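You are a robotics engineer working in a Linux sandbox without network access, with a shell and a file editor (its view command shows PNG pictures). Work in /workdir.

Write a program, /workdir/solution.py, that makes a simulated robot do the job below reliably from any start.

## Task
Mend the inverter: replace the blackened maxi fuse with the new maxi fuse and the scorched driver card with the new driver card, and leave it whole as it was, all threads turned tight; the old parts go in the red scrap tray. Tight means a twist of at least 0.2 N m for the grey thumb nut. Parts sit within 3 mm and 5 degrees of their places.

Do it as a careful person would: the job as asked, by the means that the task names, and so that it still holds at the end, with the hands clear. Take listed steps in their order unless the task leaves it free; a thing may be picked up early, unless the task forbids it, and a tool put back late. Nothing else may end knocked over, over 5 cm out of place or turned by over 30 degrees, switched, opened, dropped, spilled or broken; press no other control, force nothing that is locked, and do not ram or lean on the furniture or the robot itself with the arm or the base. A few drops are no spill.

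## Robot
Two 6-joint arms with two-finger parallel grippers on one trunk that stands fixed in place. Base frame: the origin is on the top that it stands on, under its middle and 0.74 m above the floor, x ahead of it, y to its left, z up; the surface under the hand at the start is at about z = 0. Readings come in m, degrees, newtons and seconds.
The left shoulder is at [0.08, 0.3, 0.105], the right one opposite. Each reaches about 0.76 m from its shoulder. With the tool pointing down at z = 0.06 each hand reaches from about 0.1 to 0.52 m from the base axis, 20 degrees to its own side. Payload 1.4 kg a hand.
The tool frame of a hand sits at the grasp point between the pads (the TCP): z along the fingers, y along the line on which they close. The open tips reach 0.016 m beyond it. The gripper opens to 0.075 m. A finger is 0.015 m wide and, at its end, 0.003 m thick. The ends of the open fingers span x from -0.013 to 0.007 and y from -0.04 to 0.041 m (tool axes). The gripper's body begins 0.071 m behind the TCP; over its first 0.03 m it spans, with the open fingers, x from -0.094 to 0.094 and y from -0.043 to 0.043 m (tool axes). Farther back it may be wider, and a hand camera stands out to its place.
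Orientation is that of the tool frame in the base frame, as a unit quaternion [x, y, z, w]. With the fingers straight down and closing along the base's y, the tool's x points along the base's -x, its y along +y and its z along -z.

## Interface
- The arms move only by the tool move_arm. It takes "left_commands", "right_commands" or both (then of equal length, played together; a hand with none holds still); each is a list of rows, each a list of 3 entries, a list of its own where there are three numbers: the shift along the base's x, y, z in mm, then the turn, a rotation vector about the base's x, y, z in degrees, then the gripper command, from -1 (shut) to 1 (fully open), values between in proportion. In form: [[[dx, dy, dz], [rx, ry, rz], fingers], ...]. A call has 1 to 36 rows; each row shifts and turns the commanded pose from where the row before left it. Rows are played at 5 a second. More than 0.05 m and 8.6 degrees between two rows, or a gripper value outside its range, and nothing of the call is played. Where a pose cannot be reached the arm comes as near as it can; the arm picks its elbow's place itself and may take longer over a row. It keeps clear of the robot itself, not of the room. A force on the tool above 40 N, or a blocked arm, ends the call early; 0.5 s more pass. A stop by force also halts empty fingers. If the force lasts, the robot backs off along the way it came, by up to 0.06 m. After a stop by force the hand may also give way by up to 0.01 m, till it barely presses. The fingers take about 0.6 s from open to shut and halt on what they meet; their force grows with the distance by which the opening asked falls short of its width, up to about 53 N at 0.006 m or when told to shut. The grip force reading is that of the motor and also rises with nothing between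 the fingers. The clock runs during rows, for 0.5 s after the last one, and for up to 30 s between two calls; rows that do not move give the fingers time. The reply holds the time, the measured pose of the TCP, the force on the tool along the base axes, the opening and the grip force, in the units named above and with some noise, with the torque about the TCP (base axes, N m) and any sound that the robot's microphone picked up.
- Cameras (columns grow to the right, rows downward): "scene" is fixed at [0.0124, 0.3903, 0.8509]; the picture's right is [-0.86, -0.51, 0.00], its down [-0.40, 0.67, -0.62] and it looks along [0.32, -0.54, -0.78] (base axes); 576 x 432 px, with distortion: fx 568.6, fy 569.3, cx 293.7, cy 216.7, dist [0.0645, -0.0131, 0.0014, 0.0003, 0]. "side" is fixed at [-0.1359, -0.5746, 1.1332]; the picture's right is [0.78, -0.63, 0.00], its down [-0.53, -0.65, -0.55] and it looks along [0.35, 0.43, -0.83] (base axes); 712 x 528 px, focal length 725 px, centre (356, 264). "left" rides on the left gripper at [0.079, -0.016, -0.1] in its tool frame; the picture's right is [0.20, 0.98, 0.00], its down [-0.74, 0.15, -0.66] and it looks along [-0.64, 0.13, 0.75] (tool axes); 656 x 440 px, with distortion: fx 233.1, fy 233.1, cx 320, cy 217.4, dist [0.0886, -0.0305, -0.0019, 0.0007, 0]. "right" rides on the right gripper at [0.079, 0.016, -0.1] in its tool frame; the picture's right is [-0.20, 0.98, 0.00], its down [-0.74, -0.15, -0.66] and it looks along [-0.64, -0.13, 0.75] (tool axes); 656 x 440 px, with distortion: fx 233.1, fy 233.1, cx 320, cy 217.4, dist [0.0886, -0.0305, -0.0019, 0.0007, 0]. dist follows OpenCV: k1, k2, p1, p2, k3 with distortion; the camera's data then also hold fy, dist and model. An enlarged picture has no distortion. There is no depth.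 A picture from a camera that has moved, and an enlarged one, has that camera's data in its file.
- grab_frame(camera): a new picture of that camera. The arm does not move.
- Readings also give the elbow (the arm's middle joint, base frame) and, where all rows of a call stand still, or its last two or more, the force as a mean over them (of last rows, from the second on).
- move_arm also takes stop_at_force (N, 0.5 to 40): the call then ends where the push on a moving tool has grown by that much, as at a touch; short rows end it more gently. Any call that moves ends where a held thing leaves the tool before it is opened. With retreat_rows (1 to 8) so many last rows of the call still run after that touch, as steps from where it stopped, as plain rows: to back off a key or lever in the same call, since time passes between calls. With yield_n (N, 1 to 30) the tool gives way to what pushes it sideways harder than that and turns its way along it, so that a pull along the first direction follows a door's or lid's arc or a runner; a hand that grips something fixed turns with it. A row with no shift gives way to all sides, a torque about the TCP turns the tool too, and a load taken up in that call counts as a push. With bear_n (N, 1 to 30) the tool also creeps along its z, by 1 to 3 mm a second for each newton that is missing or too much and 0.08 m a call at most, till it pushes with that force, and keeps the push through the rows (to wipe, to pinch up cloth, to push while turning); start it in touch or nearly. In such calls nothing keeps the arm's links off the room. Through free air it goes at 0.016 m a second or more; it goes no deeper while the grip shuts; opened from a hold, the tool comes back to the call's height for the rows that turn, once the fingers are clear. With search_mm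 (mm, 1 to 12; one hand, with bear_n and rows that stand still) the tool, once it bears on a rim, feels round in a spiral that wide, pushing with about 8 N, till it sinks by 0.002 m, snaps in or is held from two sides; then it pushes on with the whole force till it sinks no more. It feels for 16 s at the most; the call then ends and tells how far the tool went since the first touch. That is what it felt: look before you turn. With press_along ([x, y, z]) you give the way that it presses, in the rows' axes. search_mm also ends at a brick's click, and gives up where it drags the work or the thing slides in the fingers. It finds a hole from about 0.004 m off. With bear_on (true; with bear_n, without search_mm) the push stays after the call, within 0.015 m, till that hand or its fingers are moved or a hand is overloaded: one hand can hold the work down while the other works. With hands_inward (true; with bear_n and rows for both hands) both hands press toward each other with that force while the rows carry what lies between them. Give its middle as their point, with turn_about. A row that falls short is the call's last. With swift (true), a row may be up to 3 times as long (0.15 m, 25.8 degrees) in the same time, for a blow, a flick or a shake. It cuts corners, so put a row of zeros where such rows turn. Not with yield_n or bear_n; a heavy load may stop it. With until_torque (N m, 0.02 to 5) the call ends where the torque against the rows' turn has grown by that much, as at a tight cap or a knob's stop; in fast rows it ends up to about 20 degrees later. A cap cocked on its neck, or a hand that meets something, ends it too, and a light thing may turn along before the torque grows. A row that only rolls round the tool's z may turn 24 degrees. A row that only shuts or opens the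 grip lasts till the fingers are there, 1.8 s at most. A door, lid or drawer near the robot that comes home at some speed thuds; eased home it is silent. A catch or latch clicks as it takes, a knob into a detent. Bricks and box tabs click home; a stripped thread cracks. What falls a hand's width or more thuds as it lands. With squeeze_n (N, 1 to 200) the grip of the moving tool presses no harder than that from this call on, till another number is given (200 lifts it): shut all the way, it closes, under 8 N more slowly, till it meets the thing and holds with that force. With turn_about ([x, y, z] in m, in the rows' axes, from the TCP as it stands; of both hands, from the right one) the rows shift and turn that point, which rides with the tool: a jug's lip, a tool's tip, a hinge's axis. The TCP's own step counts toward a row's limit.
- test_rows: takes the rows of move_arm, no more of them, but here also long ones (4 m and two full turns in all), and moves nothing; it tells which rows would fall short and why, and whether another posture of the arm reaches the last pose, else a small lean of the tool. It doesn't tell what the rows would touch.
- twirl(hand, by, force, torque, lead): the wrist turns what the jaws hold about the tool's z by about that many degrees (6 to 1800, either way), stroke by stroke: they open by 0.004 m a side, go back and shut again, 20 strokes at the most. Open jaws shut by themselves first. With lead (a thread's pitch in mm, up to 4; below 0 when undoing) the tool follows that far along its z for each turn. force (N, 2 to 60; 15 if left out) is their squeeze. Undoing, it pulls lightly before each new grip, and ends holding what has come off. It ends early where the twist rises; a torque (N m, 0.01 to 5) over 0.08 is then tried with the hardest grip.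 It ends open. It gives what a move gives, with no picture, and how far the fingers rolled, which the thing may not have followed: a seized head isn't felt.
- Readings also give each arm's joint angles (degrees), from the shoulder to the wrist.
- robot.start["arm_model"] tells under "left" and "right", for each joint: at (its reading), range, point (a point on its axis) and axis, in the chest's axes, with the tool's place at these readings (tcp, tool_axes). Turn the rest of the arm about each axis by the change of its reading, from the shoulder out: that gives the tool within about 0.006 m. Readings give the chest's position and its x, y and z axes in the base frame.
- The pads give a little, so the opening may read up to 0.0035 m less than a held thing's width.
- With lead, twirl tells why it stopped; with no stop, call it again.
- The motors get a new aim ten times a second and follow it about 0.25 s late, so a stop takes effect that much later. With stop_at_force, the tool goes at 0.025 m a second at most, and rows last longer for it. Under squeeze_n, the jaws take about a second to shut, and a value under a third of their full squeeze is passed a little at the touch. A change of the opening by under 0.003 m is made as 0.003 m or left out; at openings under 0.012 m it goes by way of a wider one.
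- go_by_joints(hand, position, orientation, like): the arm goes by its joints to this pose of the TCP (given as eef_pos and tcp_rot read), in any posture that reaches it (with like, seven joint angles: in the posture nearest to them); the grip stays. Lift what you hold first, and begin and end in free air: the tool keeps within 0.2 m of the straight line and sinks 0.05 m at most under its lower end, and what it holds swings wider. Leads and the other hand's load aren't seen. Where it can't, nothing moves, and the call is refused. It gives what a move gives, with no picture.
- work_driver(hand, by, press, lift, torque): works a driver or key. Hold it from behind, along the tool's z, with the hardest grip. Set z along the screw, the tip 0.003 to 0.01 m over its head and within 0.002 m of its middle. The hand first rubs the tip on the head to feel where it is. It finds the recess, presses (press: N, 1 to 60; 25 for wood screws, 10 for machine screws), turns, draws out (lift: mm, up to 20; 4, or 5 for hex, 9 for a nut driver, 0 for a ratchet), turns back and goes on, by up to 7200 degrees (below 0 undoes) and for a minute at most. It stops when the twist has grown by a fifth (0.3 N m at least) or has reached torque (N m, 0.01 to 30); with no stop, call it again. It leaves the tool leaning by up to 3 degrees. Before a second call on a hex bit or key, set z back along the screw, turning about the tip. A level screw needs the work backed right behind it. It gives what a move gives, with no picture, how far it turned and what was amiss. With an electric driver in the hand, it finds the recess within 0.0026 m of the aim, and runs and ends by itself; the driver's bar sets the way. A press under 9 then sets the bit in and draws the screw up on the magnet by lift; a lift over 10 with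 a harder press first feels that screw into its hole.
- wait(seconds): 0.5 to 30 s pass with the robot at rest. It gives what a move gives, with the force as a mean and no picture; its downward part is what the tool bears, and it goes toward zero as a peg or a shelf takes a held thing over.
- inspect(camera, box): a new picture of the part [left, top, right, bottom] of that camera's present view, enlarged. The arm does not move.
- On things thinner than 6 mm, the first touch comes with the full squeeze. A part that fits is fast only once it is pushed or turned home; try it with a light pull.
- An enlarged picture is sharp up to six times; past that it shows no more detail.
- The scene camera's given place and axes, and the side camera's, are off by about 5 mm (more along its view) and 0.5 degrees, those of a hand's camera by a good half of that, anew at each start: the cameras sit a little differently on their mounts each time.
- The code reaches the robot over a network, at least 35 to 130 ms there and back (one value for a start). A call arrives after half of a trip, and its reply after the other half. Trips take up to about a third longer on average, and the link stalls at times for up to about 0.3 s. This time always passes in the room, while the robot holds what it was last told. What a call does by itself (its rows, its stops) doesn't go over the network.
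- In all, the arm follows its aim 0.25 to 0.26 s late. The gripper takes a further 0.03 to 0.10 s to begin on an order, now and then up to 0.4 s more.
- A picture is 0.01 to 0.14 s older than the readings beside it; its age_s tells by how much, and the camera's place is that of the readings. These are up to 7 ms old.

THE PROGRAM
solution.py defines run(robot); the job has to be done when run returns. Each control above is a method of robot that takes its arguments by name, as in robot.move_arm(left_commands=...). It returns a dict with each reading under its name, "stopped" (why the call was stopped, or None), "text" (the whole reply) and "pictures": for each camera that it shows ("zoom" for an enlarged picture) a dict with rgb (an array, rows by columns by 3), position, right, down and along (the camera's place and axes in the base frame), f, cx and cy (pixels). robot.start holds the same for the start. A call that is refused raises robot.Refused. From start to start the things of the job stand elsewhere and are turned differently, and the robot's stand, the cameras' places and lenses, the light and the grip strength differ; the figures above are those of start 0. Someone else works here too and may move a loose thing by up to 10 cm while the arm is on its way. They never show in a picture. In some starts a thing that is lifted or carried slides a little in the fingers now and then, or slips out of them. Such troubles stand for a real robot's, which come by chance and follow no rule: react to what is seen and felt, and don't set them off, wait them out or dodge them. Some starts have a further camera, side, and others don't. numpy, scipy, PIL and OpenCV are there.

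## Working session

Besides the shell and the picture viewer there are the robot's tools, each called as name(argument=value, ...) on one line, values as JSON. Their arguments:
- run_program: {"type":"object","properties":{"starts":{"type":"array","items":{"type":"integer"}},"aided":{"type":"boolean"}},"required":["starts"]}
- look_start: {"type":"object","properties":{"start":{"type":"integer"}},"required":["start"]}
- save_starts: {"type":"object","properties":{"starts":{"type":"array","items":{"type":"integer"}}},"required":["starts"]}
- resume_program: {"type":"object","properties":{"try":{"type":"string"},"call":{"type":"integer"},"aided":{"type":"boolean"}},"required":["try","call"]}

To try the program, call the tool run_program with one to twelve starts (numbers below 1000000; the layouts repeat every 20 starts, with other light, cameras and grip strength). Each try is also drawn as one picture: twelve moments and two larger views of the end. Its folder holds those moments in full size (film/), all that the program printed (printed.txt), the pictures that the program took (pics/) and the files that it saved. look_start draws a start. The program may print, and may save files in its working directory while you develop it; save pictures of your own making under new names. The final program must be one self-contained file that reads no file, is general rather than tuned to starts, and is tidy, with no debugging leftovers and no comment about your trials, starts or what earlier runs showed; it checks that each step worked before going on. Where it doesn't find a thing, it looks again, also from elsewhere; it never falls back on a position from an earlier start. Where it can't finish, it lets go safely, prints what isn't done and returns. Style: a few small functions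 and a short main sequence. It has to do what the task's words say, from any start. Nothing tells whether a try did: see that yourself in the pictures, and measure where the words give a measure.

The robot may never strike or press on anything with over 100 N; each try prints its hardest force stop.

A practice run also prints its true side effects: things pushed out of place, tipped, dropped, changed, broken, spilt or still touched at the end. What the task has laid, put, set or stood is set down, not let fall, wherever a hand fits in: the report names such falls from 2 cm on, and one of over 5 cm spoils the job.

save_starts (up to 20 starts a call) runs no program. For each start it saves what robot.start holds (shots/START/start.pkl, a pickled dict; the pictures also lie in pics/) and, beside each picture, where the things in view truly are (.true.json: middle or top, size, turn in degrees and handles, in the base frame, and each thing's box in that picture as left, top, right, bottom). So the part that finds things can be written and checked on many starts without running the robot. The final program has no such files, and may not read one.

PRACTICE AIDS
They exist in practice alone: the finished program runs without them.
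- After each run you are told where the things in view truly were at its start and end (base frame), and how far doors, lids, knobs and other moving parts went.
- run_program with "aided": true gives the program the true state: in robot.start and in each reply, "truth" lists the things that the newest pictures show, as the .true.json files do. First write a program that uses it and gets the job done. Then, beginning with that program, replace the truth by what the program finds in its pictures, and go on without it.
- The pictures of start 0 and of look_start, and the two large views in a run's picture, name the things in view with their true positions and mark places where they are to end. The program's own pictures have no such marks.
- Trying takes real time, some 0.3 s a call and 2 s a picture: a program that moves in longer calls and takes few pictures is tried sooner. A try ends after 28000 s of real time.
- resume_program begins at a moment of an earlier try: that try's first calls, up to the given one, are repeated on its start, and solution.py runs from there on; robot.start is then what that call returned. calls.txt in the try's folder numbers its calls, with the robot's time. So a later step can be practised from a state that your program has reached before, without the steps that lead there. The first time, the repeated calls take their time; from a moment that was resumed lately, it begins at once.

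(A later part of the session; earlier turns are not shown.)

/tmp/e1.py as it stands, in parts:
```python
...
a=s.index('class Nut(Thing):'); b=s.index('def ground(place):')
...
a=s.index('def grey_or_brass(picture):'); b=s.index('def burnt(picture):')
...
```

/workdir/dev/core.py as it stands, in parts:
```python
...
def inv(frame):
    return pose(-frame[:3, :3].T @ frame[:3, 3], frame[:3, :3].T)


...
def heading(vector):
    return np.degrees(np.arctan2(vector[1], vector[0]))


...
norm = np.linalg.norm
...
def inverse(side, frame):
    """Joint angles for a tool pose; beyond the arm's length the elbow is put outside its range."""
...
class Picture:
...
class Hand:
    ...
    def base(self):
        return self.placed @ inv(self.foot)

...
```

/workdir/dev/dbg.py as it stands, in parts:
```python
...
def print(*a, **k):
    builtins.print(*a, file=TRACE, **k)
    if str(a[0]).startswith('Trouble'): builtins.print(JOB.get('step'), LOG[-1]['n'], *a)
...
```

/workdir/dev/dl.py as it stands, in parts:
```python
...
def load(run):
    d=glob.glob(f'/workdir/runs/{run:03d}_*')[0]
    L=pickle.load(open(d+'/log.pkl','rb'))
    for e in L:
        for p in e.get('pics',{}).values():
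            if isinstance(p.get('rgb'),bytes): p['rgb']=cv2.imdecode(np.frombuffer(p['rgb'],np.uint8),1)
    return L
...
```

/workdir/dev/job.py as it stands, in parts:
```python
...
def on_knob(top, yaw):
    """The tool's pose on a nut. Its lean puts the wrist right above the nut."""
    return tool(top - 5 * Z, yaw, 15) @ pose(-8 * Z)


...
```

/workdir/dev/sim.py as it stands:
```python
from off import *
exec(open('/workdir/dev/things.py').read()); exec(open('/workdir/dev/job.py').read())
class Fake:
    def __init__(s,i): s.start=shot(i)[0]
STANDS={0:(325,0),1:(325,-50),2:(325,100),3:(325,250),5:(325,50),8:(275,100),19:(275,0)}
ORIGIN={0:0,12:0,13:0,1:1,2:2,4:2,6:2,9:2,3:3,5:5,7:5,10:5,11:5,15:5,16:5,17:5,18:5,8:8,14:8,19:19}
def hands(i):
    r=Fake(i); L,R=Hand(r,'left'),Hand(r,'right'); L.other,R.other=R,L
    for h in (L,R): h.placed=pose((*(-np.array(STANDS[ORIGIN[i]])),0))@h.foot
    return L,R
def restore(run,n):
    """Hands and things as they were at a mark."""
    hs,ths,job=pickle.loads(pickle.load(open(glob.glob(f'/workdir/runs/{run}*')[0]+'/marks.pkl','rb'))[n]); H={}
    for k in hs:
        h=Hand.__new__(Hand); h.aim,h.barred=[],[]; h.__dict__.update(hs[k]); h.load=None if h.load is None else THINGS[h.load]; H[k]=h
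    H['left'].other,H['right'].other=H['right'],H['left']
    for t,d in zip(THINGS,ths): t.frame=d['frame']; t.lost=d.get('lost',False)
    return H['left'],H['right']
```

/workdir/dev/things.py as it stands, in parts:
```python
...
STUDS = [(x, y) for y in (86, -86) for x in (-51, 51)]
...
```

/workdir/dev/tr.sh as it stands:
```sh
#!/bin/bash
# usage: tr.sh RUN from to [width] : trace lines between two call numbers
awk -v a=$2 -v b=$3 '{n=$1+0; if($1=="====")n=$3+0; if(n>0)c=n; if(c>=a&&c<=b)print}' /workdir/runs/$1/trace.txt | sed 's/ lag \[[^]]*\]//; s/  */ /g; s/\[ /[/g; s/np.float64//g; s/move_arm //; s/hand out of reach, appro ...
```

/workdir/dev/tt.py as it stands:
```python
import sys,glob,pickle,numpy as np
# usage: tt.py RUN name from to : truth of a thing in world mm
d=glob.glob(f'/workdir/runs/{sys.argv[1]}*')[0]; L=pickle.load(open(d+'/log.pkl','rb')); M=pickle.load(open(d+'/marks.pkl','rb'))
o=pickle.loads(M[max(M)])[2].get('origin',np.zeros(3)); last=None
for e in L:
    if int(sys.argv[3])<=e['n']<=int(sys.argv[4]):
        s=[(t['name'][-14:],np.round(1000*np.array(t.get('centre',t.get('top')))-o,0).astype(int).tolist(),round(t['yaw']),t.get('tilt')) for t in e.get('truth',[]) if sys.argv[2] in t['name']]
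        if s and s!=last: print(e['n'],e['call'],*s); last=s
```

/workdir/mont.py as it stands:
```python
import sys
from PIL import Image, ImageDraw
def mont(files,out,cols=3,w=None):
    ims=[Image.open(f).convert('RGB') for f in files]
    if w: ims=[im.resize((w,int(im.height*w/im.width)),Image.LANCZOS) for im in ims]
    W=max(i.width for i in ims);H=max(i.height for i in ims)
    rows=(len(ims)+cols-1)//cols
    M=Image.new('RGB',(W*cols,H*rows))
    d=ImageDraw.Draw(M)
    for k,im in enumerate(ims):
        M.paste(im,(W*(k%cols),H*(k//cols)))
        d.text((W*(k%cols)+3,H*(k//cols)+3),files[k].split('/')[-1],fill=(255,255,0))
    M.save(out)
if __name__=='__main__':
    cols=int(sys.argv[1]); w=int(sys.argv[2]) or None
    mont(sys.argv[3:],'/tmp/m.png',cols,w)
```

```bash
cd /workdir && export PYTHONPATH=$PYTHONPATH:/workdir/dev; cat > /tmp/ph.py <<'E'
from sim import *
np.set_printoptions(precision=1,suppress=True,linewidth=200)
R=[]
for run in ('035','037'):
  for d in sorted(glob.glob(f'/workdir/runs/{run}_*')):
    L=pickle.load(open(d+'/log.pkl','rb'))
    for i,e in enumerate(L[:-1]):
        if e['call']=='move_arm':
            for k in ('left','right'):
                if k+'_commands' in e['kw'] and k in L[i+1]['hands']:
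                    q=L[i+1]['hands'][k]['q']; F=norm(e[k+'_wrist_force'])
                    if e[k+'_finger_force']<5: R.append((q[2],F))
                    if e['stopped'] and 'force' in str(e['stopped'])+e['text']: print(d[14:],e['n'],k,q,L[i+1]['hands'][k]['true'][:3,3],str(e['stopped'])[:40])
R=np.array(R)
for lo in range(0,130,10):
    m=(R[:,0]>lo)&(R[:,0]<=lo+10)
    if m.sum(): print(lo,m.sum(),np.percentile(R[m,1],[50,90,99,100]))
E
python3 /tmp/ph.py | cut -c1-190
```

```text
035_start0 143 left [ 44.2   4.2 103.6  57.6 100.1  39.1] [-35.6  76.1 109.8] stopped in row 8 (left hand): the held t
037_start102 692 right [ 48.2  14.1  95.8  23.2  63.1 -32.5] [  7.3   1.1 154. ] stopped in row 4 (right hand): the held 
037_start102 911 left [ 42.4   3.6 114.6  39.3  73.  -44.5] [-22.7 -28.6  57.2] stopped in row 3 (left hand): the force 
037_start108 1387 left [ 47.5  25.4  77.   71.3  70.1 -82.7] [  45.  -102.7  101.8] stopped in row 10 (left hand): the held 
037_start116 354 right [34.7 50.2 51.5 60.3 88.5  3.7] [149.7 -58.   37.7] stopped in row 3 (right hand): the force
10 8 [4.5 6.1 7.  7.1]
20 20 [ 4.4  9.5 12.3 12.8]
30 73 [10.8 12.7 13.8 13.9]
40 199 [10.1 12.3 13.3 13.9]
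50 415 [ 8.8 11.  12.2 13.3]
60 1235 [ 7.5  9.9 10.9 12.2]
70 1344 [ 7.1  8.9  9.8 10.6]
80 1718 [ 6.3  7.9  8.9 37.9]
90 1820 [ 5.8  7.2  8.  11.2]
100 1525 [5.  6.4 7.3 7.9]
110 1114 [4.7 5.9 6.5 8.2]
120 375 [ 4.   5.5  6.9 13.9]
```

```bash
cd /workdir && export PYTHONPATH=$PYTHONPATH:/workdir/dev; ls runs/036_start102/pics | awk -F_ '$1+0>=1100' | grep png | tr '\n' ' '; echo; cat runs/036_start102/pics/1179_zoom.json | head -c 900; echo; sed -n 1100,1172p runs/036_start102/calls.txt | awk '{printf "%s:%s ", $1, substr($4,1,4)}'; echo; sed -n 1232,1400p runs/036_start102/calls.txt | awk '{printf "%s:%s ", $1, substr($4,1,4)}'
```

```text
1156_left.png 1157_zoom.png 1161_left.png 1162_zoom.png 1163_left.png 1168_left.png 1169_zoom.png 1173_left.png 1174_zoom.png 1177_left.png 1178_zoom.png 1179_right.png 1181_scene.png 1182_side.png 1184_left.png 1185_left.png 1188_left.png 1189_zoom.png 1193_right.png 1194_right.png 1197_right.png 1198_zoom.png 1203_left.png 1204_zoom.png 1209_right.png 1210_zoom.png 1215_left.png 1216_zoom.png 1225_right.png 1226_zoom.png 1231_left.png 1232_zoom.png 1246_right.png 1247_zoom.png 1260_right.png 1261_zoom.png 1266_left.png 1267_zoom.png 1272_right.png 1273_zoom.png 1278_left.png 1279_zoom.png 1285_right.png 1286_zoom.png 1291_left.png 1292_zoom.png 1299_right.png 1300_zoom.png 1305_left.png 1306_zoom.png 1321_right.png 1322_zoom.png 1327_left.png 1328_zoom.png 1333_right.png 1334_zoom.png 1338_right.png 1339_zoom.png 1345_left.png 1346_zoom.png 1351_right.png 1352_zoom.png 1356_right.png 1357_zoom.png 1363_left.png 1364_zoom.png 

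1100:move 1101:grab 1102:insp 1103:move 1104:move 1105:move 1106:grab 1107:insp 1108:move 1109:move 1110:grab 1111:insp 1112:grab 1113:move 1114:grab 1115:grab 1116:move 1117:grab 1118:grab 1119:move 1120:move 1121:grab 1122:insp 1123:move 1124:move 1125:move 1126:grab 1127:grab 1128:move 1129:move 1130:grab 1131:insp 1132:move 1133:move 1134:move 1135:move 1136:grab 1137:insp 1138:move 1139:move 1140:move 1141:move 1142:grab 1143:insp 1144:move 1145:move 1146:move 1147:move 1148:grab 1149:insp 1150:go_b 1151:go_b 1152:move 1153:go_b 1154:move 1155:move 1156:move 1157:move 1158:grab 1159:insp 1160:move 1161:move 1162:move 1163:move 1164:grab 1165:insp 1166:move 1167:move 1168:move 1169:move 1170:go_b 1171:go_b 1172:go_b 
1232:move 1233:move 1234:move 1235:move 1236:grab 1237:insp 1238:move 1239:move 1240:move 1241:move 1242:move 1243:move 1244:go_b 1245:go_b 1246:go_b 1247:move 1248:move 1249:move 1250:move 1251:move 1252:grab 1253:insp 1254:move 1255:move 1256:move 1257:move 1258:grab 1259:insp 1260:move 1261:move 1262:move 1263:move 1264:grab 1265:insp 1266:move 1267:move 1268:move 1269:grab 1270:insp 1271:move 1272:move 1273:move 1274:move 1275:grab 1276:insp 1277:move 1278:move 1279:move 1280:move 1281:grab 1282:insp 1283:move 1284:move 1285:move 1286:grab 1287:insp 1288:move 1289:move 1290:move 1291:move 1292:move 1293:grab 1294:insp 1295:go_b 1296:go_b 1297:move 1298:move cat: runs/036_start102/pics/1179_zoom.json: No such file or directory
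```

```bash
cd /workdir && export PYTHONPATH=$PYTHONPATH:/workdir/dev; cd runs/036_start102/pics; ls | grep -v png | tail -3; cat 1203_left.json | head -c 700; cd /workdir; python3 mont.py 4 400 $(for n in 1173_left 1174_zoom 1197_right 1198_zoom 1203_left 1204_zoom 1209_right 1210_zoom 1215_left 1216_zoom 1231_left 1232_zoom; do echo runs/036_start102/pics/$n.png; done)
```

```text
952_left.json
953_zoom.json
955_left.json
{"position": [0.4075, 0.0386, 0.1483], "right": [0.6388, 0.7676, -0.0529], "down": [0.3171, -0.2, 0.9271], "along": [0.7009, -0.609, -0.3712], "f": 233.1, "cx": 320.0, "cy": 217.4, "fy": 233.1, "dist": [0.0886, -0.0305, -0.0019, 0.0007, 0], "model": "radial", "age_s": 0.042}
```

View /tmp/m.png

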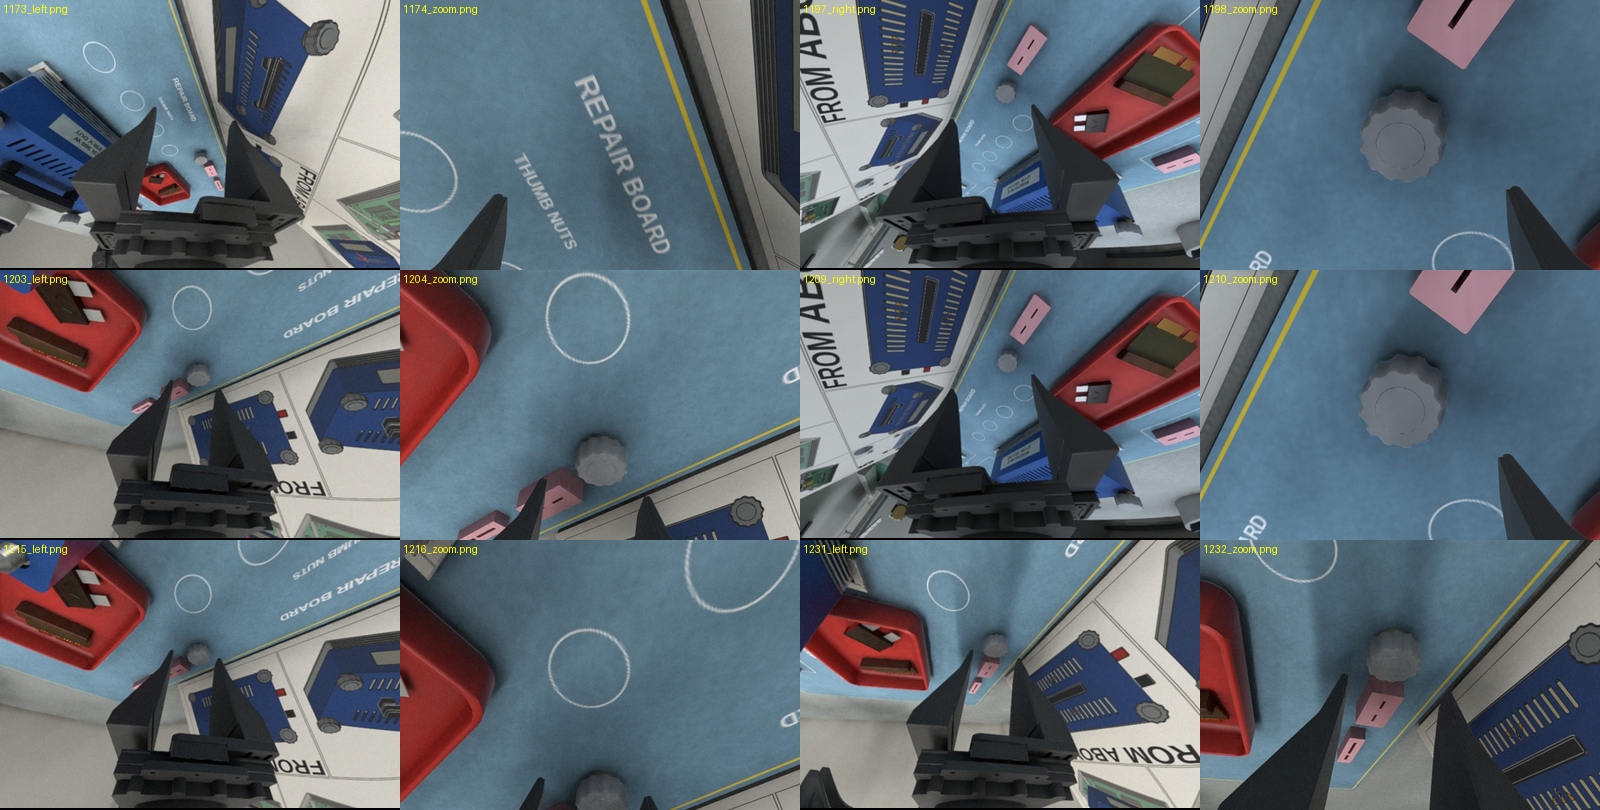

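```bash
cd /workdir && export PYTHONPATH=$PYTHONPATH:/workdir/dev; cat > /tmp/f102.py <<'E'
from sim import *
from PIL import Image
np.set_printoptions(precision=1,suppress=True,linewidth=200)
L,R=hands(2); H={'left':L,'right':R}
for f in sorted(glob.glob('/workdir/runs/036_start102/pics/*_*.json'),key=lambda f:int(f.split('/')[-1].split('_')[0])):
    n,cam=f.split('/')[-1][:-5].split('_')
    if cam in H and int(n)>1090:
        d=json.load(open(f)); d['rgb']=np.array(Image.open(f[:-4]+'png').convert('RGB')); p=Picture(d); h=H[cam]
        T=p.frame@inv(h.mount); q=inverse(h.side,inv(h.foot)@T); W=h.base@T
        print(n,cam,W[:3,3],'yaw %.0f pitch %.0f'%(heading(W[:3,1])-90,np.degrees(np.arcsin(-W[2,0]))),q)
E
python3 /tmp/f102.py
```

```text
1156 left [143.2 -43.8  60.3] yaw -28 pitch 20 [30.9 38.2 68.  53.9 90.7  2.4]
1161 left [146.3 -42.3  98.9] yaw -128 pitch 0 [ 35.6  42.8  51.9  79.2  89.4 -92.2]
1163 left [146.3 -42.2  98.8] yaw -128 pitch 0 [ 35.6  42.8  52.   79.2  89.4 -92.2]
1168 left [193.6 -32.6 102.4] yaw -124 pitch -0 [ 31.8  49.3  40.4  79.4  89.9 -92.6]
1173 left [197.2   3.5 100.3] yaw -121 pitch -0 [ 28.   47.5  43.9  79.7  89.7 -92.7]
1177 left [ 64.6  48.8 156. ] yaw -2 pitch 5 [22.4 25.8 65.  83.7 90.3 20.1]
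1179 right [ -69.9 -442.4  146.4] yaw -13 pitch 7 [-11.6 -12.  109.6  75.8  91.2   1.5]
1184 left [151.2 -22.2 146.8] yaw -126 pitch -0 [ 33.4  37.9  49.7  81.9  89.8 -92.3]
1185 left [151.2 -22.2 146.8] yaw -126 pitch -0 [ 33.4  37.9  49.7  81.9  89.8 -92.4]
1188 left [  63.1 -105.4  126.9] yaw -1 pitch 8 [39.4 42.1 45.9 82.1 90.1 39.2]
1193 right [ 147.  -125.3  134.3] yaw -226 pitch -3 [ 39.5  40.2  49.9  76.9  92.2 -94.9]
1194 right [ 147.1 -125.4  134.4] yaw -225 pitch -3 [ 39.5  40.2  49.9  76.9  92.2 -94.9]
1197 right [ 172.7 -123.    89.2] yaw -228 pitch -2 [ 37.4  48.4  45.5  75.   90.7 -94.9]
1203 left [ 172.4 -139.3   95.1] yaw -50 pitch 27 [ 37.7  58.2  25.8  68.8  86.4 -12.1]
1209 right [ 175.4 -123.5   89.9] yaw -227 pitch -2 [ 37.3  48.1  45.9  74.3  91.  -95.6]
1215 left [ 177.5 -143.3  115.4] yaw -50 pitch 30 [ 37.7  62.3  13.3  74.   86.5 -12.1]
1225 right [ 173.4 -123.6   90.5] yaw -227 pitch -2 [ 37.5  47.8  46.4  74.2  91.2 -95. ]
1231 left [ 161.6 -130.2   59.6] yaw -79 pitch 24 [ 37.7  50.5  47.9  58.5  80.1 -41.1]
1246 right [ 167.7 -122.1   88.3] yaw -226 pitch -2 [ 37.8  49.4  43.6  77.5  90.7 -95.6]
1260 right [ 167.3 -123.6   90.2] yaw -227 pitch -1 [ 37.7  51.8  38.4  81.6  90.7 -95.4]
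1266 left [ 163.8 -135.4   86.3] yaw -65 pitch 24 [ 37.8  59.8  24.   73.   82.5 -27. ]
1272 right [ 167.9 -124.2   87.6] yaw -227 pitch -2 [ 37.7  51.3  40.   80.3  90.9 -95.5]
1278 left [ 170.3 -140.9   89.4] yaw -65 pitch 25 [ 37.9  62.4  18.5  74.1  82.7 -26.8]
1285 right [ 166.6 -122.6   90.9] yaw -226 pitch -2 [ 38.   50.2  41.5  79.5  91.2 -96.2]
1291 left [ 168.5 -142.6   74.8] yaw -65 pitch 24 [ 38.3  60.8  25.   70.2  83.1 -26.6]
1299 right [ 168.1 -124.4   88.2] yaw -227 pitch -2 [ 37.6  51.5  39.6  80.7  90.8 -95.4]
1305 left [ 158.7 -125.9   60.4] yaw -94 pitch 21 [ 37.6  50.4  47.5  62.2  77.7 -56.4]
1321 right [ 162.6 -120.6   88.5] yaw -227 pitch -1 [ 38.3  51.7  38.9  81.7  90.6 -94.8]
1327 left [ 160.4 -138.5   70.3] yaw -66 pitch 22 [ 38.3  66.6  12.8  78.8  82.6 -26.8]
1333 right [ 182.2 -138.8   88.8] yaw -229 pitch -2 [ 35.4  48.   46.3  74.4  90.9 -95.5]
1338 right [ 166.3 -127.6   90.6] yaw -227 pitch -1 [ 37.4  52.9  36.1  84.   90.5 -95.5]
1345 left [ 169.9 -145.1   94. ] yaw -66 pitch 26 [ 38.3  63.   16.6  74.6  82.7 -26.9]
1351 right [ 198.  -151.9   90.8] yaw -230 pitch -3 [ 33.4  50.4  41.8  76.3  91.3 -96.1]
1356 right [ 165.  -124.1   89.6] yaw -227 pitch -1 [ 37.6  51.3  39.3  81.5  90.  -95.8]
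1363 left [ 166.1 -145.2   74.2] yaw -66 pitch 24 [ 38.7  60.6  25.5  70.   83.2 -26.6]
```

```bash
cd /workdir && export PYTHONPATH=$PYTHONPATH:/workdir/dev; cat dev/fake.py | head -30; cat > /tmp/el.py <<'E'
from sim import *
np.set_printoptions(precision=0,suppress=True,linewidth=200)
for run in ('033','034','035','037'):
  for d in sorted(glob.glob(f'/workdir/runs/{run}_*')):
    L=pickle.load(open(d+'/log.pkl','rb')); M=pickle.load(open(d+'/marks.pkl','rb'))
    steps=sorted((n,pickle.loads(b)[2]['step']) for n,b in M.items()); ev={}
    for e in L:
        for k,h in e['hands'].items():
            if h['q'][2]<36:
                s=max([s for n,s in steps if n<e['n']],default=0); ev.setdefault((s,k[0]),[]).append((h['q'][2],e['n'],h['true'][:3,3]))
    if ev: print(d[14:],' | '.join(f"s{s}{k}: {len(v)}x min {min(v,key=lambda a:a[0])[0]:.0f} {min(v,key=lambda a:a[0])[2]}" for (s,k),v in ev.items()))
E
python3 /tmp/el.py | cut -c1-250
```

```text
"""Kinematic smoke test of the job code: fake.py LAYOUT"""
from sim import *
import time
np.set_printoptions(precision=1,suppress=True,linewidth=200)
G=sys.modules['sim'].__dict__; i=int(sys.argv[1]); S,TH=shot(i); O=np.array([*STANDS[ORIGIN[i]],0.]); G['show']=lambda *a:None; G['truth']=lambda *a:None
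class Robot:
    Refused=ValueError
    def __init__(s): s.start=S; s.r={k:v for k,v in S.items()}; s.n=0; s.block={'left':0,'right':0}
    def move_arm(s,**kw):
        s.n+=1; r=s.r=dict(s.r,stopped=None,text='heard: snap')
        for h in ('left','right'):
            for sh,ro,g in kw.get(h+'_commands',[]):
                r[h+'_eef_pos']=np.array(r[h+'_eef_pos'])+np.array(sh)/1000; r[h+'_tcp_rot']=(Rotation.from_rotvec(ro,degrees=True)*Rotation.from_quat(r[h+'_tcp_rot'])).as_quat()
                w=(g+1)*37.5; r[h+'_width']=max(w,s.block[h])/1000; r[h+'_finger_force']=50*(w<s.block[h]); r[h+'_ft_torque']=[0,0,.7*(H[h].place[2]<100.5)]; r[h+'_wrist_force']=[0,0,0]
                if w>s.block[h]: s.block[h]=0
        return r
    def go_by_joints(s,**kw): return s.r
    def grab_frame(s,camera,box=None): return {'pictures':{camera:S['pictures'][camera]}}
    inspect=grab_frame
R=Robot(); H={}
def wrapf(obj,name,f):
    old=obj[name] if isinstance(obj,dict) else getattr(obj,name); new=lambda *a,**k:f(old,*a,**k)
    obj.__setitem__(name,new) if isinstance(obj,dict) else setattr(obj,name,new)
def init(old,h,*a): old(h,*a); H[h.name]=h; h.band=h.band*0
wrapf(Hand,'__init__',init); sys.modules['core'].DEAD_BAND*=0
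Hand.locate=Hand.calibrate=lambda h:True; Hand.balance=lambda h:None
def jaws(old,h,w):
    if w in(20,21,23): R.block[h.name]=25
    if w==0 and not R.block[h.name]: R.block[h.name]=8
    old(h,w)
033_start41 s15l: 1x min 32 [114.  33. 135.]
033_start45 s8l: 3x min 16 [  30. -203.   66.]
033_start47 s4r: 1x min 36 [114. -88. 138.] | s5r: 1x min 35 [118. -81. 144.] | s8l: 19x min 13 [  74. -184.   71.] | s9l: 1x min 23 [  77. -207.  140.]
033_start54 s8l: 18x min 27 [  80. -199.  136.] | s9l: 1x min 27 [  81. -199.  135.]
033_start57 s8l: 7x min 25 [  55. -187.  138.] | s9l: 1x min 25 [  54. -186.  136.]
033_start58 s5r: 1x min 31 [122. -85. 141.] | s8l: 3x min 15 [  32. -204.  149.]
033_start59 s8l: 2x min 33 [  41. -169.  141.] | s11l: 8x min 17 [ -14. -265.  156.]
033_start60 s15l: 1x min 33 [111.  32. 144.]
033_start62 s4l: 6x min 28 [ 156. -116.  144.] | s5l: 2x min 20 [193. -87. 153.] | s6l: 2x min 21 [196. -79. 153.] | s8l: 5x min 23 [  72. -196.  137.] | s9l: 1x min 23 [  72. -196.  137.] | s17l: 1x min 35 [152. -52. 133.]
033_start63 s4l: 1x min 32 [ 125. -258.  139.] | s5l: 1x min 27 [ 140. -269.  148.] | s10r: 2x min 27 [-27. -99. 140.] | s16l: 2x min 33 [ 113. -256.  142.]
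033_start64 s4l: 1x min 31 [ 120. -109.  134.] | s5l: 1x min 33 [ 115. -109.  144.] | s8l: 2x min 35 [  32. -171.  138.] | s16l: 2x min 32 [ 117. -109.  137.] | s17l: 2x min 30 [153. -60. 143.]
034_start0 s2l: 3x min 34 [174.  29.  92.] | s6r: 1x min 34 [149. -54. 144.]
034_start1 s8l: 6x min 24 [ 105. -220.  163.] | s9l: 1x min 31 [  86. -201.  135.] | s14l: 4x min 26 [184. 109. 148.]
034_start12 s3l: 7x min 31 [143.  54. 141.] | s6r: 1x min 35 [147. -58. 145.] | s16r: 1x min 29 [183.  -9. 140.]
034_start14 s8l: 13x min 31 [  79. -200.  138.] | s9l: 1x min 32 [  83. -202.  145.]
034_start17 s8l: 7x min 17 [  49. -189.  135.] | s9l: 1x min 17 [  49. -188.  133.] | s17l: 23x min 19 [221. -44. 100.]
034_start19 s11l: 14x min 19 [  -7. -267.   35.]
034_start2 s8l: 7x min 29 [  57. -175.  141.] | s9l: 2x min 31 [  53. -170.  138.] | s10l: 7x min 29 [  58. -178.  138.] | s11l: 2x min 25 [  70. -188.  147.]
034_start3 s10r: 3x min 33 [ -32. -102.  132.] | s17l: 9x min 34 [ 168. -252.  143.]
034_start4 s5l: 1x min 35 [149. -26. 140.] | s6l: 1x min 34 [153. -30. 142.] | s8l: 10x min 22 [   4. -223.  142.] | s17l: 2x min 29 [158. -32. 140.]
034_start7 s4r: 1x min 36 [118. -88. 139.] | s5r: 9x min 19 [149. -31.  49.] | s8l: 17x min 15 [  77. -207.  137.] | s9l: 1x min 19 [  82. -206.  158.] | s16r: 1x min 36 [113. -80. 138.] | s17r: 13x min 26 [154. -24. 146.]
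034_start8 s11l: 2x min 24 [  -7. -295.  136.]
035_start0 s4l: 4x min 17 [226.   0. 161.]
035_start1 s3r: 6x min 32 [184.  13.  92.] | s5r: 7x min 34 [148. -55.  49.]
035_start12 s3l: 7x min 33 [140.  61. 138.]
035_start17 s5r: 1x min 35 [122. -80. 143.] | s5l: 9x min 31 [174. -39.  86.]
035_start2 s4l: 12x min 29 [183. -47.  56.]
035_start4 s5l: 1x min 34 [148. -29. 140.]
035_start7 s5r: 13x min 19 [155. -23.  61.]
035_start8 s5l: 1x min 34 [ 115. -139.  139.]
037_start102 s6l: 1x min 34 [161. -37. 140.] | s8l: 5x min 27 [  63. -185.  144.] | s9l: 1x min 27 [  63. -182.  141.]
037_start103 s10r: 5x min 30 [-28. -99. 138.] | s11r: 1x min 35 [  44. -175.  141.]
037_start105 s6r: 1x min 18 [168. -48. 162.]
037_start106 s4l: 1x min 34 [150. -76. 143.] | s5l: 8x min 19 [ 115. -137.  145.] | s6l: 1x min 24 [ 111. -133.  144.] | s8l: 4x min 28 [  26. -190.  148.] | s16r: 3x min 34 [ 176. -125.   91.] | s16l: 2x min 24 [ 177. -120.  164.] | s17l: 1x min 33 
037_start108 s17l: 2x min 31 [ 120. -134.  138.]
037_start109 s5l: 2x min 36 [150. -25. 137.] | s6l: 1x min 34 [147. -26. 142.] | s8l: 6x min 31 [  58. -185.  139.] | s9l: 1x min 31 [  58. -184.  138.]
037_start112 s6r: 1x min 33 [141. -59. 142.] | s8l: 2x min 23 [  27. -185.  165.] | s17r: 2x min 29 [148. -57. 151.]
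037_start113 s5r: 1x min 31 [153. -54. 136.] | s6r: 1x min 36 [151. -57. 142.] | s8l: 3x min 26 [  43. -194.  173.] | s17r: 2x min 33 [149. -59. 137.]
037_start114 s8l: 11x min 29 [  60. -197.   60.] | s9l: 2x min 33 [  81. -200.  127.]
037_start115 s5r: 8x min 14 [152. -56. 151.] | s6r: 1x min 22 [151. -55. 146.] | s8l: 13x min 18 [  66. -171.  111.] | s17r: 9x min 19 [150. -59. 142.]
037_start116 s5r: 15x min 20 [151. -30. 142.] | s6r: 1x min 26 [150. -30. 136.] | s8l: 1x min 35 [  55. -185.  128.] | s9l: 1x min 36 [  90. -195.  149.] | s17r: 14x min 13 [150. -25.  52.]
037_start117 s5r: 2x min 30 [149. -58. 142.] | s6r: 1x min 35 [146. -59. 139.] | s8l: 7x min 26 [  49. -189.  138.] | s9l: 1x min 26 [  49. -188.  138.]
```

```bash
cd /workdir && export PYTHONPATH=$PYTHONPATH:/workdir/dev; dev/tr.sh 037_start102 326 402 150 | head -80; python3 dev/tt.py 037_start102 chassis 330 430 | cut -c1-100 | head -30
```

```text
326 jaws 21 l p[53.3 -85.3 102.3] F [1.4 -2.1 3.3] w 25.2 28.4
328 jaws 58 l p[52. -88.5 103.2] F [-3.1 1.7 -2.6] w 58.3 0.0
332 settle True l p[52.2 -84.7 103.6] e[-0.7 0.5 1.4][-0.6 -0.7 0.2] F [2.2 -3.8 0.4] w 58.3 0.1
333 jaws 21 l p[52.5 -85.3 103.5] F [1. -2.4 -0.2] w 24.9 28.4
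335 jaws 58 l p[51.8 -87.7 101.2] F [-7.4 6.2 -4.2] w 58.0 0.0
339 settle True l p[52.9 -84.6 101.2] e[0. 0.5 -1.5][-0.1 -0.4 0.3] F [1.9 -2.5 -0.6] w 58.0 0.1
340 jaws 21 l p[53.3 -84.9 101.4] F [2.9 -5.5 -0.5] w 24.9 28.5
342 jaws 58 l p[51.2 -87.2 99.1] F [-7. 5.5 -3.2] w 58.0 0.1
346 settle True l p[53.1 -86.1 103.6] e[0.2 -0.9 0.2][-0.4 -0.7 0.3] F [6.9 -6.6 2.3] w 58.0 0.1
347 jaws 21 l p[52.6 -85.4 103. ] F [6.9 -7.9 1.9] w 24.9 28.1
349 jaws 58 l p[56. -89.5 103. ] F [-6.4 6.9 -4.6] w 58.0 0.2
354 settle True l p[52.6 -84.4 103.6] e[-0.3 0.8 -0.4][-0.6 -0.2 0.1] F [6.3 -6. 2.3] w 58.0 0.0
355 jaws 21 l p[52.8 -85.5 103.4] F [4. -3.7 0.2] w 24.9 28.8
357 jaws 58 l p[55.8 -90.7 103.9] F [-6.3 7.4 -4.7] w 58.0 0.2
364 settle True l p[52.5 -85.5 104.9] e[-0.4 -0.3 0.3][-0.4 -0.6 0.4] F [4. -3.9 2.4] w 58.0 0.0
365 jaws 21 l p[52.6 -85.7 105. ] F [3.1 -3.4 2.6] w 25.2 28.0
367 push [0. 0. 5.] l p[50.4 -86.4 106.6] F [-10. 9.3 -8.1] w 25.2 28.2
369 jaws 58 l p[50.3 -88.1 105.9] F [-5. 5.3 -5.3] w 58.0 0.1
373 settle True l p[51.7 -85.4 105.6] e[-1.2 -0.2 0.4][-0.4 -0.5 0.2] F [-1.6 -0.6 -2.4] w 58.0 0.0
374 jaws 21 l p[51.9 -85.3 105.9] F [-4.1 0.5 -1.3] w 24.9 28.6
376 push [0. 0. 5.] l p[54.1 -86.9 107.5] F [-10.6 10.8 -8.7] w 24.9 28.5
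378 jaws 58 l p[54.1 -87.8 106.2] F [-5.4 4. -3.5] w 58.0 0.0
381 settle True l p[53.8 -85.8 105.7] e[0.9 -0.6 -0.1][-0.5 -0.5 0.1] F [5.7 -4.9 1.8] w 58.0 0.1
382 jaws 21 l p[53.4 -85.3 105.7] F [4.1 -5.2 1.4] w 24.9 28.6
384 push [0. 0. 5.] l p[52.3 -88.5 106.9] F [-10. 9.9 -9.3] w 24.9 28.6
386 jaws 58 l p[51.9 -90.8 107. ] F [-4.9 6. -3.9] w 58.0 0.1
390 settle True l p[53.2 -84.5 106.6] e[0.3 0.7 0.4][-0.5 -0.5 0.2] F [2.1 -3.1 -0.7] w 58.0 0.1
391 jaws 21 l p[53. -84.9 107.6] F [-0.4 -1.2 -0.2] w 24.9 28.3
393 push [0. 0. 5.] l p[53.3 -87.1 107.9] F [-9.6 9.1 -9.5] w 24.9 28.3
395 jaws 58 l p[54.3 -91. 111. ] F [-5.1 6.3 -3.9] w 58.0 0.1
398 settle True l p[54.2 -86.3 106.5] e[1.3 -1.1 0.2][-0.7 -0.7 0.1] F [5.8 -5.6 1.8] w 58.0 0.0
399 jaws 21 l p[52.5 -85.5 108.1] F [3. -4.8 0.6] w 25.2 27.9
401 push [0. 0. 5.] l p[54.3 -87. 107.1] F [-10. 9.6 -9.9] w 25.2 28.5
330 move_arm ('verter chassis', [0, 6, 48], -90, 0)
348 move_arm ('verter chassis', [1, 6, 49], -90, 2)
349 move_arm ('verter chassis', [0, 6, 48], -90, 0)
356 move_arm ('verter chassis', [1, 6, 49], -90, 1)
357 move_arm ('verter chassis', [0, 6, 48], -90, 0)
366 move_arm ('verter chassis', [1, 6, 48], -90, 0)
369 move_arm ('verter chassis', [0, 6, 48], -90, 0)
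375 move_arm ('verter chassis', [2, 6, 50], -90, 3)
376 move_arm ('verter chassis', [3, 6, 50], -90, 3)
377 move_arm ('verter chassis', [2, 6, 50], -90, 3)
378 move_arm ('verter chassis', [0, 6, 48], -90, 0)
383 move_arm ('verter chassis', [2, 6, 49], -90, 2)
391 move_arm ('verter chassis', [1, 6, 49], -90, 1)
392 move_arm ('verter chassis', [2, 6, 50], -90, 3)
393 move_arm ('verter chassis', [2, 6, 49], -90, 2)
399 move_arm ('verter chassis', [1, 6, 49], -90, 1)
400 move_arm ('verter chassis', [3, 6, 50], -90, 3)
401 move_arm ('verter chassis', [2, 6, 50], -90, 3)
402 move_arm ('verter chassis', [2, 6, 49], -90, 2)
413 move_arm ('verter chassis', [1, 6, 49], -90, 1)
```

```bash
cd /workdir && export PYTHONPATH=$PYTHONPATH:/workdir/dev; cat > /tmp/st.py <<'E'
from sim import *
np.set_printoptions(precision=1,suppress=True,linewidth=200)
R=[]
for run in ('037','033'):
  for d in sorted(glob.glob(f'/workdir/runs/{run}_*')):
    L=pickle.load(open(d+'/log.pkl','rb')); M=pickle.load(open(d+'/marks.pkl','rb')); hs=pickle.loads(M[max(M)])[0]; o=pickle.loads(M[max(M)])[2]['origin']
    steps=sorted((n,pickle.loads(b)[2]['step']) for n,b in M.items())
    for i,e in enumerate(L[:-3]):
        for k in ('left','right'):
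            rows=e['kw'].get(k+'_commands')
            if rows and e['kw'].get('swift') and len(rows)>7 and e[k+'_finger_force']>15 and 23<1000*e[k+'_width']<27 and L[i+1]['hands'][k]['true'][2,3]<110:
                n2=L[i+1]
                if n2['call']=='move_arm' and 1000*n2[k+'_width']>50:
                    s=max([s for n,s in steps if n<e['n']],default=0)
                    out=[]
                    for T in (e['hands'][k]['true'],L[i+1]['hands'][k]['true'],L[i+2]['hands'][k]['true']):
                        top=(T@inv(on_knob(0*Z,0)))[:3,3]; stud=min(STUDS,key=lambda s:norm(top[:2]-s)); v=np.array(stud)-hs[k]['placed'][:2,3]; r=v/norm(v)
                        er=top[:2]-stud; out+=[er@r,r[0]*er[1]-r[1]*er[0]]
                    ch=[t.get('tilt') or 0 for t in e.get('truth',[]) if 'chassis' in t['name']]
                    R.append([s>10,k=='left',norm(v),*out,ch[0] if ch else 0,len(rows)])
R=np.array(R,float)
for on in (0,1):
  for left in (1,0):
    for lo,hi in ((200,300),(300,350),(350,400),(400,420),(420,460)):
        m=(R[:,0]==on)&(R[:,1]==left)&(R[:,2]>lo)&(R[:,2]<=hi)
        if m.sum(): print('on ' if on else 'off','L' if left else 'R',lo,m.sum(),'start',R[m,3:5].mean(0),R[m,3:5].std(0),'end',R[m,5:7].mean(0),R[m,5:7].std(0),'open',R[m,7:9].mean(0),R[m,7:9].std(0),'tilts',(R[m,9]>0).sum(),'rows %.0f'%R[m,10].mean())
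E
python3 /tmp/st.py | cut -c1-250
```

```text
off L 200 200 start [-0.7  0. ] [0.8 0.6] end [-2.  -0.8] [0.9 1.1] open [-1.5 -0.7] [1. 1.] tilts 0 rows 13
off L 300 112 start [-0.3 -0.1] [0.6 0.5] end [-1.6  0.6] [0.5 1.8] open [-1.2  0.6] [0.8 1.9] tilts 0 rows 13
off L 350 159 start [-0.1 -0. ] [0.5 0.6] end [-1.2  0.5] [0.6 1.9] open [-0.9  0.5] [0.9 1.7] tilts 0 rows 13
off L 400 17 start [-0.  -0.2] [0.5 0.6] end [-1.2 -1.1] [0.3 0.7] open [-1.8 -0.4] [1.3 1.2] tilts 0 rows 12
off L 420 41 start [0.2 0.1] [0.5 0.4] end [-0.9 -0.1] [0.5 1.1] open [0.8 0.2] [2.  1.1] tilts 2 rows 13
off R 200 16 start [ 0.2 -0.3] [0.5 0.4] end [-2.5 -0.5] [0.3 0.9] open [-1.6 -0.4] [0.4 1. ] tilts 0 rows 13
off R 300 95 start [-0.1 -0.2] [0.9 0.5] end [-2.3  0.6] [0.7 1.3] open [-1.6  0.5] [0.9 1.2] tilts 0 rows 13
off R 350 41 start [0.4 0.1] [0.4 0.6] end [-1.3 -1.7] [0.4 1. ] open [-0.7 -1.6] [0.7 1.1] tilts 0 rows 13
off R 400 75 start [ 0.4 -0.1] [0.5 0.5] end [-1.8 -1.1] [0.8 0.9] open [-1.2 -0.7] [1.  1.7] tilts 0 rows 12
on  L 200 159 start [-1.1 -0. ] [0.6 0.5] end [-1.6  0.4] [0.7 1.4] open [-1.1  0.4] [0.7 1.4] tilts 0 rows 13
on  L 300 79 start [-0.4  0.1] [0.5 0.5] end [-0.9  1. ] [0.5 1.8] open [-0.5  1.7] [0.8 1.7] tilts 0 rows 13
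on  L 350 130 start [-0.3 -0.1] [0.6 0.7] end [-1.   0.5] [0.6 1.6] open [-0.7  0.6] [0.9 1.4] tilts 0 rows 13
on  L 400 22 start [-0.   0.3] [0.3 0.7] end [-1. -0.] [0.3 1.3] open [-1.4  1.5] [1.7 2.8] tilts 0 rows 12
on  L 420 28 start [-0.1 -0.1] [0.4 0.4] end [-0.6 -0. ] [0.3 1.2] open [-0.1  0.5] [0.6 1.2] tilts 0 rows 13
on  R 200 16 start [-0.9 -0.3] [0.2 0.5] end [-0.  -0.8] [0.4 0.5] open [ 0.2 -0.5] [0.9 0.4] tilts 0 rows 13
on  R 300 75 start [-0.9 -0. ] [0.4 0.6] end [-0.3 -0.4] [0.6 1. ] open [-0.1 -0.4] [0.9 1. ] tilts 0 rows 13
on  R 350 41 start [-0.5  0.1] [0.4 0.4] end [ 0.1 -2.5] [0.3 0.7] open [-0.1 -1.9] [1.2 0.7] tilts 0 rows 13
on  R 400 60 start [-0.4 -0.3] [0.7 0.8] end [ 0.1 -1.3] [0.6 1. ] open [ 0.2 -1.1] [1.6 1. ] tilts 0 rows 12
```

```bash
cd /workdir && export PYTHONPATH=$PYTHONPATH:/workdir/dev; dev/tr.sh 037_start102 300 326 150 | head -24; for r in runs/037_*; do awk '/step [2-5] /{c=0;on=1} /step 6 /{on=0} on&&/ fix /{c++; if(c==2) printf "%s ", $0}' $r/trace.txt | sed 's/  */ /g; s/[0-9]* fix//g'; echo; done | cut -c1-220
```

```text
300 jaws 21 l p[52.9 -84.6 98.6] F [-3.1 -0.1 0.8] w 24.9 28.3
302 jaws 58 l p[51.2 -88.1 100.6] F [-5.9 6.6 -4.4] w 58.0 0.0
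307 settle True l p[53.4 -85.2 99.4] e[0.5 -0. -0.9][-0.4 -0.3 0.4] F [-7.2 4.5 -3.6] w 58.0 0.1
308 jaws 21 l p[53.7 -85.3 99.5] F [-6.4 3.4 -0.2] w 24.9 28.3
310 jaws 58 l p[52.9 -90.7 102.5] F [-6.2 4.9 -3.7] w 58.0 0.2
316 settle True l p[52.8 -85.9 100.9] e[-0.1 -0.8 -0. ][-0.4 -0.5 0.3] F [6. -7.2 1.7] w 58.0 0.1
317 jaws 21 l p[53. -85.9 101.3] F [6.1 -5.9 1.8] w 24.9 27.9
319 jaws 58 l p[54. -90.3 103.3] F [-7. 7.3 -3.1] w 58.0 0.2
325 settle True l p[53.2 -85.5 102.4] e[0.4 -0.4 0.9][-0.6 -0.6 0.2] F [2. -3.1 2.1] w 58.0 0.0
326 jaws 21 l p[53.3 -85.3 102.3] F [1.4 -2.1 3.3] w 25.2 28.4
 l 111 [-0.3 1. 1.2 0.4 0.8 -0. ]  l 211 [ 0.5 0.2 -1.4 0.1 0.1 0.2]  l 111 [ 2. -0.2 0.8 0.4 -0.3 0. ]  l 109 [ 1.1 -0.6 -1.8 0.3 0.4 0.1] 
 l 133 [ 4.1 -1.3 -1.1 -0. 1. -0.1]  l 160 [ 0.8 0.6 -1.9 0.2 0.3 -0.1]  l 87 [ 0.5 0.8 0.1 0. -0.2 0.1]  l 89 [ 1.1 -0.2 -1.2 0.1 0.1 -0.1] 
 l 88 [-0.7 2.3 2.6 0.2 0.7 -0.1]  l 204 [ 1. -0.8 -0.8 0. -0.4 0. ]  r 100 [-0.6 3.7 0.5 -0.3 0.3 -0.2]  r 133 [-1.5 -3.3 -0.5 -1.7 -0.2 0.1] 
 l 109 [0.7 1.7 1.4 1. 0.3 0.1]  l 217 [ 0.1 -0.3 -0.7 0. 0.1 0.1]  l 75 [ 0.2 0.2 1.6 0.4 0.4 -0.1]  l 141 [-0.2 -1.6 -0.4 0.1 0.5 -0. ] 
 l 94 [0.7 2.3 1.8 0.9 0.8 0. ]  l 217 [-0.6 -0.4 -0.5 0.2 0.4 -0. ]  l 56 [1.5 0.2 1.3 0.3 0.2 0. ]  l 65 [ 1.2 -0.1 0.6 0.3 0.2 0.1] 
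 l 96 [-2.9 -0.4 0.4 0.1 0.8 0.1]  l 188 [-0.3 0. -1.4 0.2 0.3 -0. ]  l 115 [ 1.6 0.2 0.4 0.2 -0.2 0.1]  l 97 [ 0.3 -1.3 -1.1 0.1 0. 0.1] 
 l 83 [ 3.6 2.9 -1.1 1.3 -0.4 -0.2]  l 207 [-1.6 -2.2 0.4 -0.4 0.4 -0. ]  r 94 [ 1.7 3. -0.5 -0.1 0.3 -0.1]  r 108 [-0.6 -1.1 0.3 -0.6 -0.3 0.1] 
 l 92 [ 0.7 1.3 -1.8 1.3 0.1 -0.2]  l 184 [-1.5 -1.7 0.1 -0.4 0.3 0. ]  r 75 [-0.6 4.6 -0.8 -0.1 0.1 -0.1]  r 74 [-2.5 0.5 0.7 -1.3 -0. 0.2] 
 l 82 [-0.7 1. 1.9 0.9 1.2 -0. ]  l 221 [ 0.3 0.4 -1.1 0.2 0.1 -0. ]  l 102 [ 1.7 0.2 1.7 0.3 0.1 -0.1]  l 76 [ 0.8 -0.9 -0.3 0.2 0.1 0. ] 
 l 75 [ 0.9 0.9 0.9 0.7 0.7 -0.1]  l 169 [-1. 0.7 -0.3 0.3 0.7 -0. ]  r 75 [-0.8 0.3 -0.7 -0.3 0. -0.1]  r 142 [-1.6 -0.8 -0.7 -0.4 0.3 0.2] 
 l 80 [ 1.4 3.1 -1.3 1.6 0.2 0.2]  l 183 [-2.7 2.2 -0.1 0.8 0.6 0. ]  r 109 [-1.3 2.8 -0.2 -0.1 -0.3 -0.1]  r 156 [-0.9 -3.7 0.4 -1.3 -0.6 0.4] 
 l 96 [-3.2 -0.7 0.4 0.5 0.3 -0. ]  l 188 [ 0.3 0.1 -0.7 -0. 0. 0.2]  r 70 [-1.8 2.5 0.6 -0.2 0.1 0. ]  r 127 [-2.7 -1.6 -0.7 -1.2 -0.3 0.2] 
```

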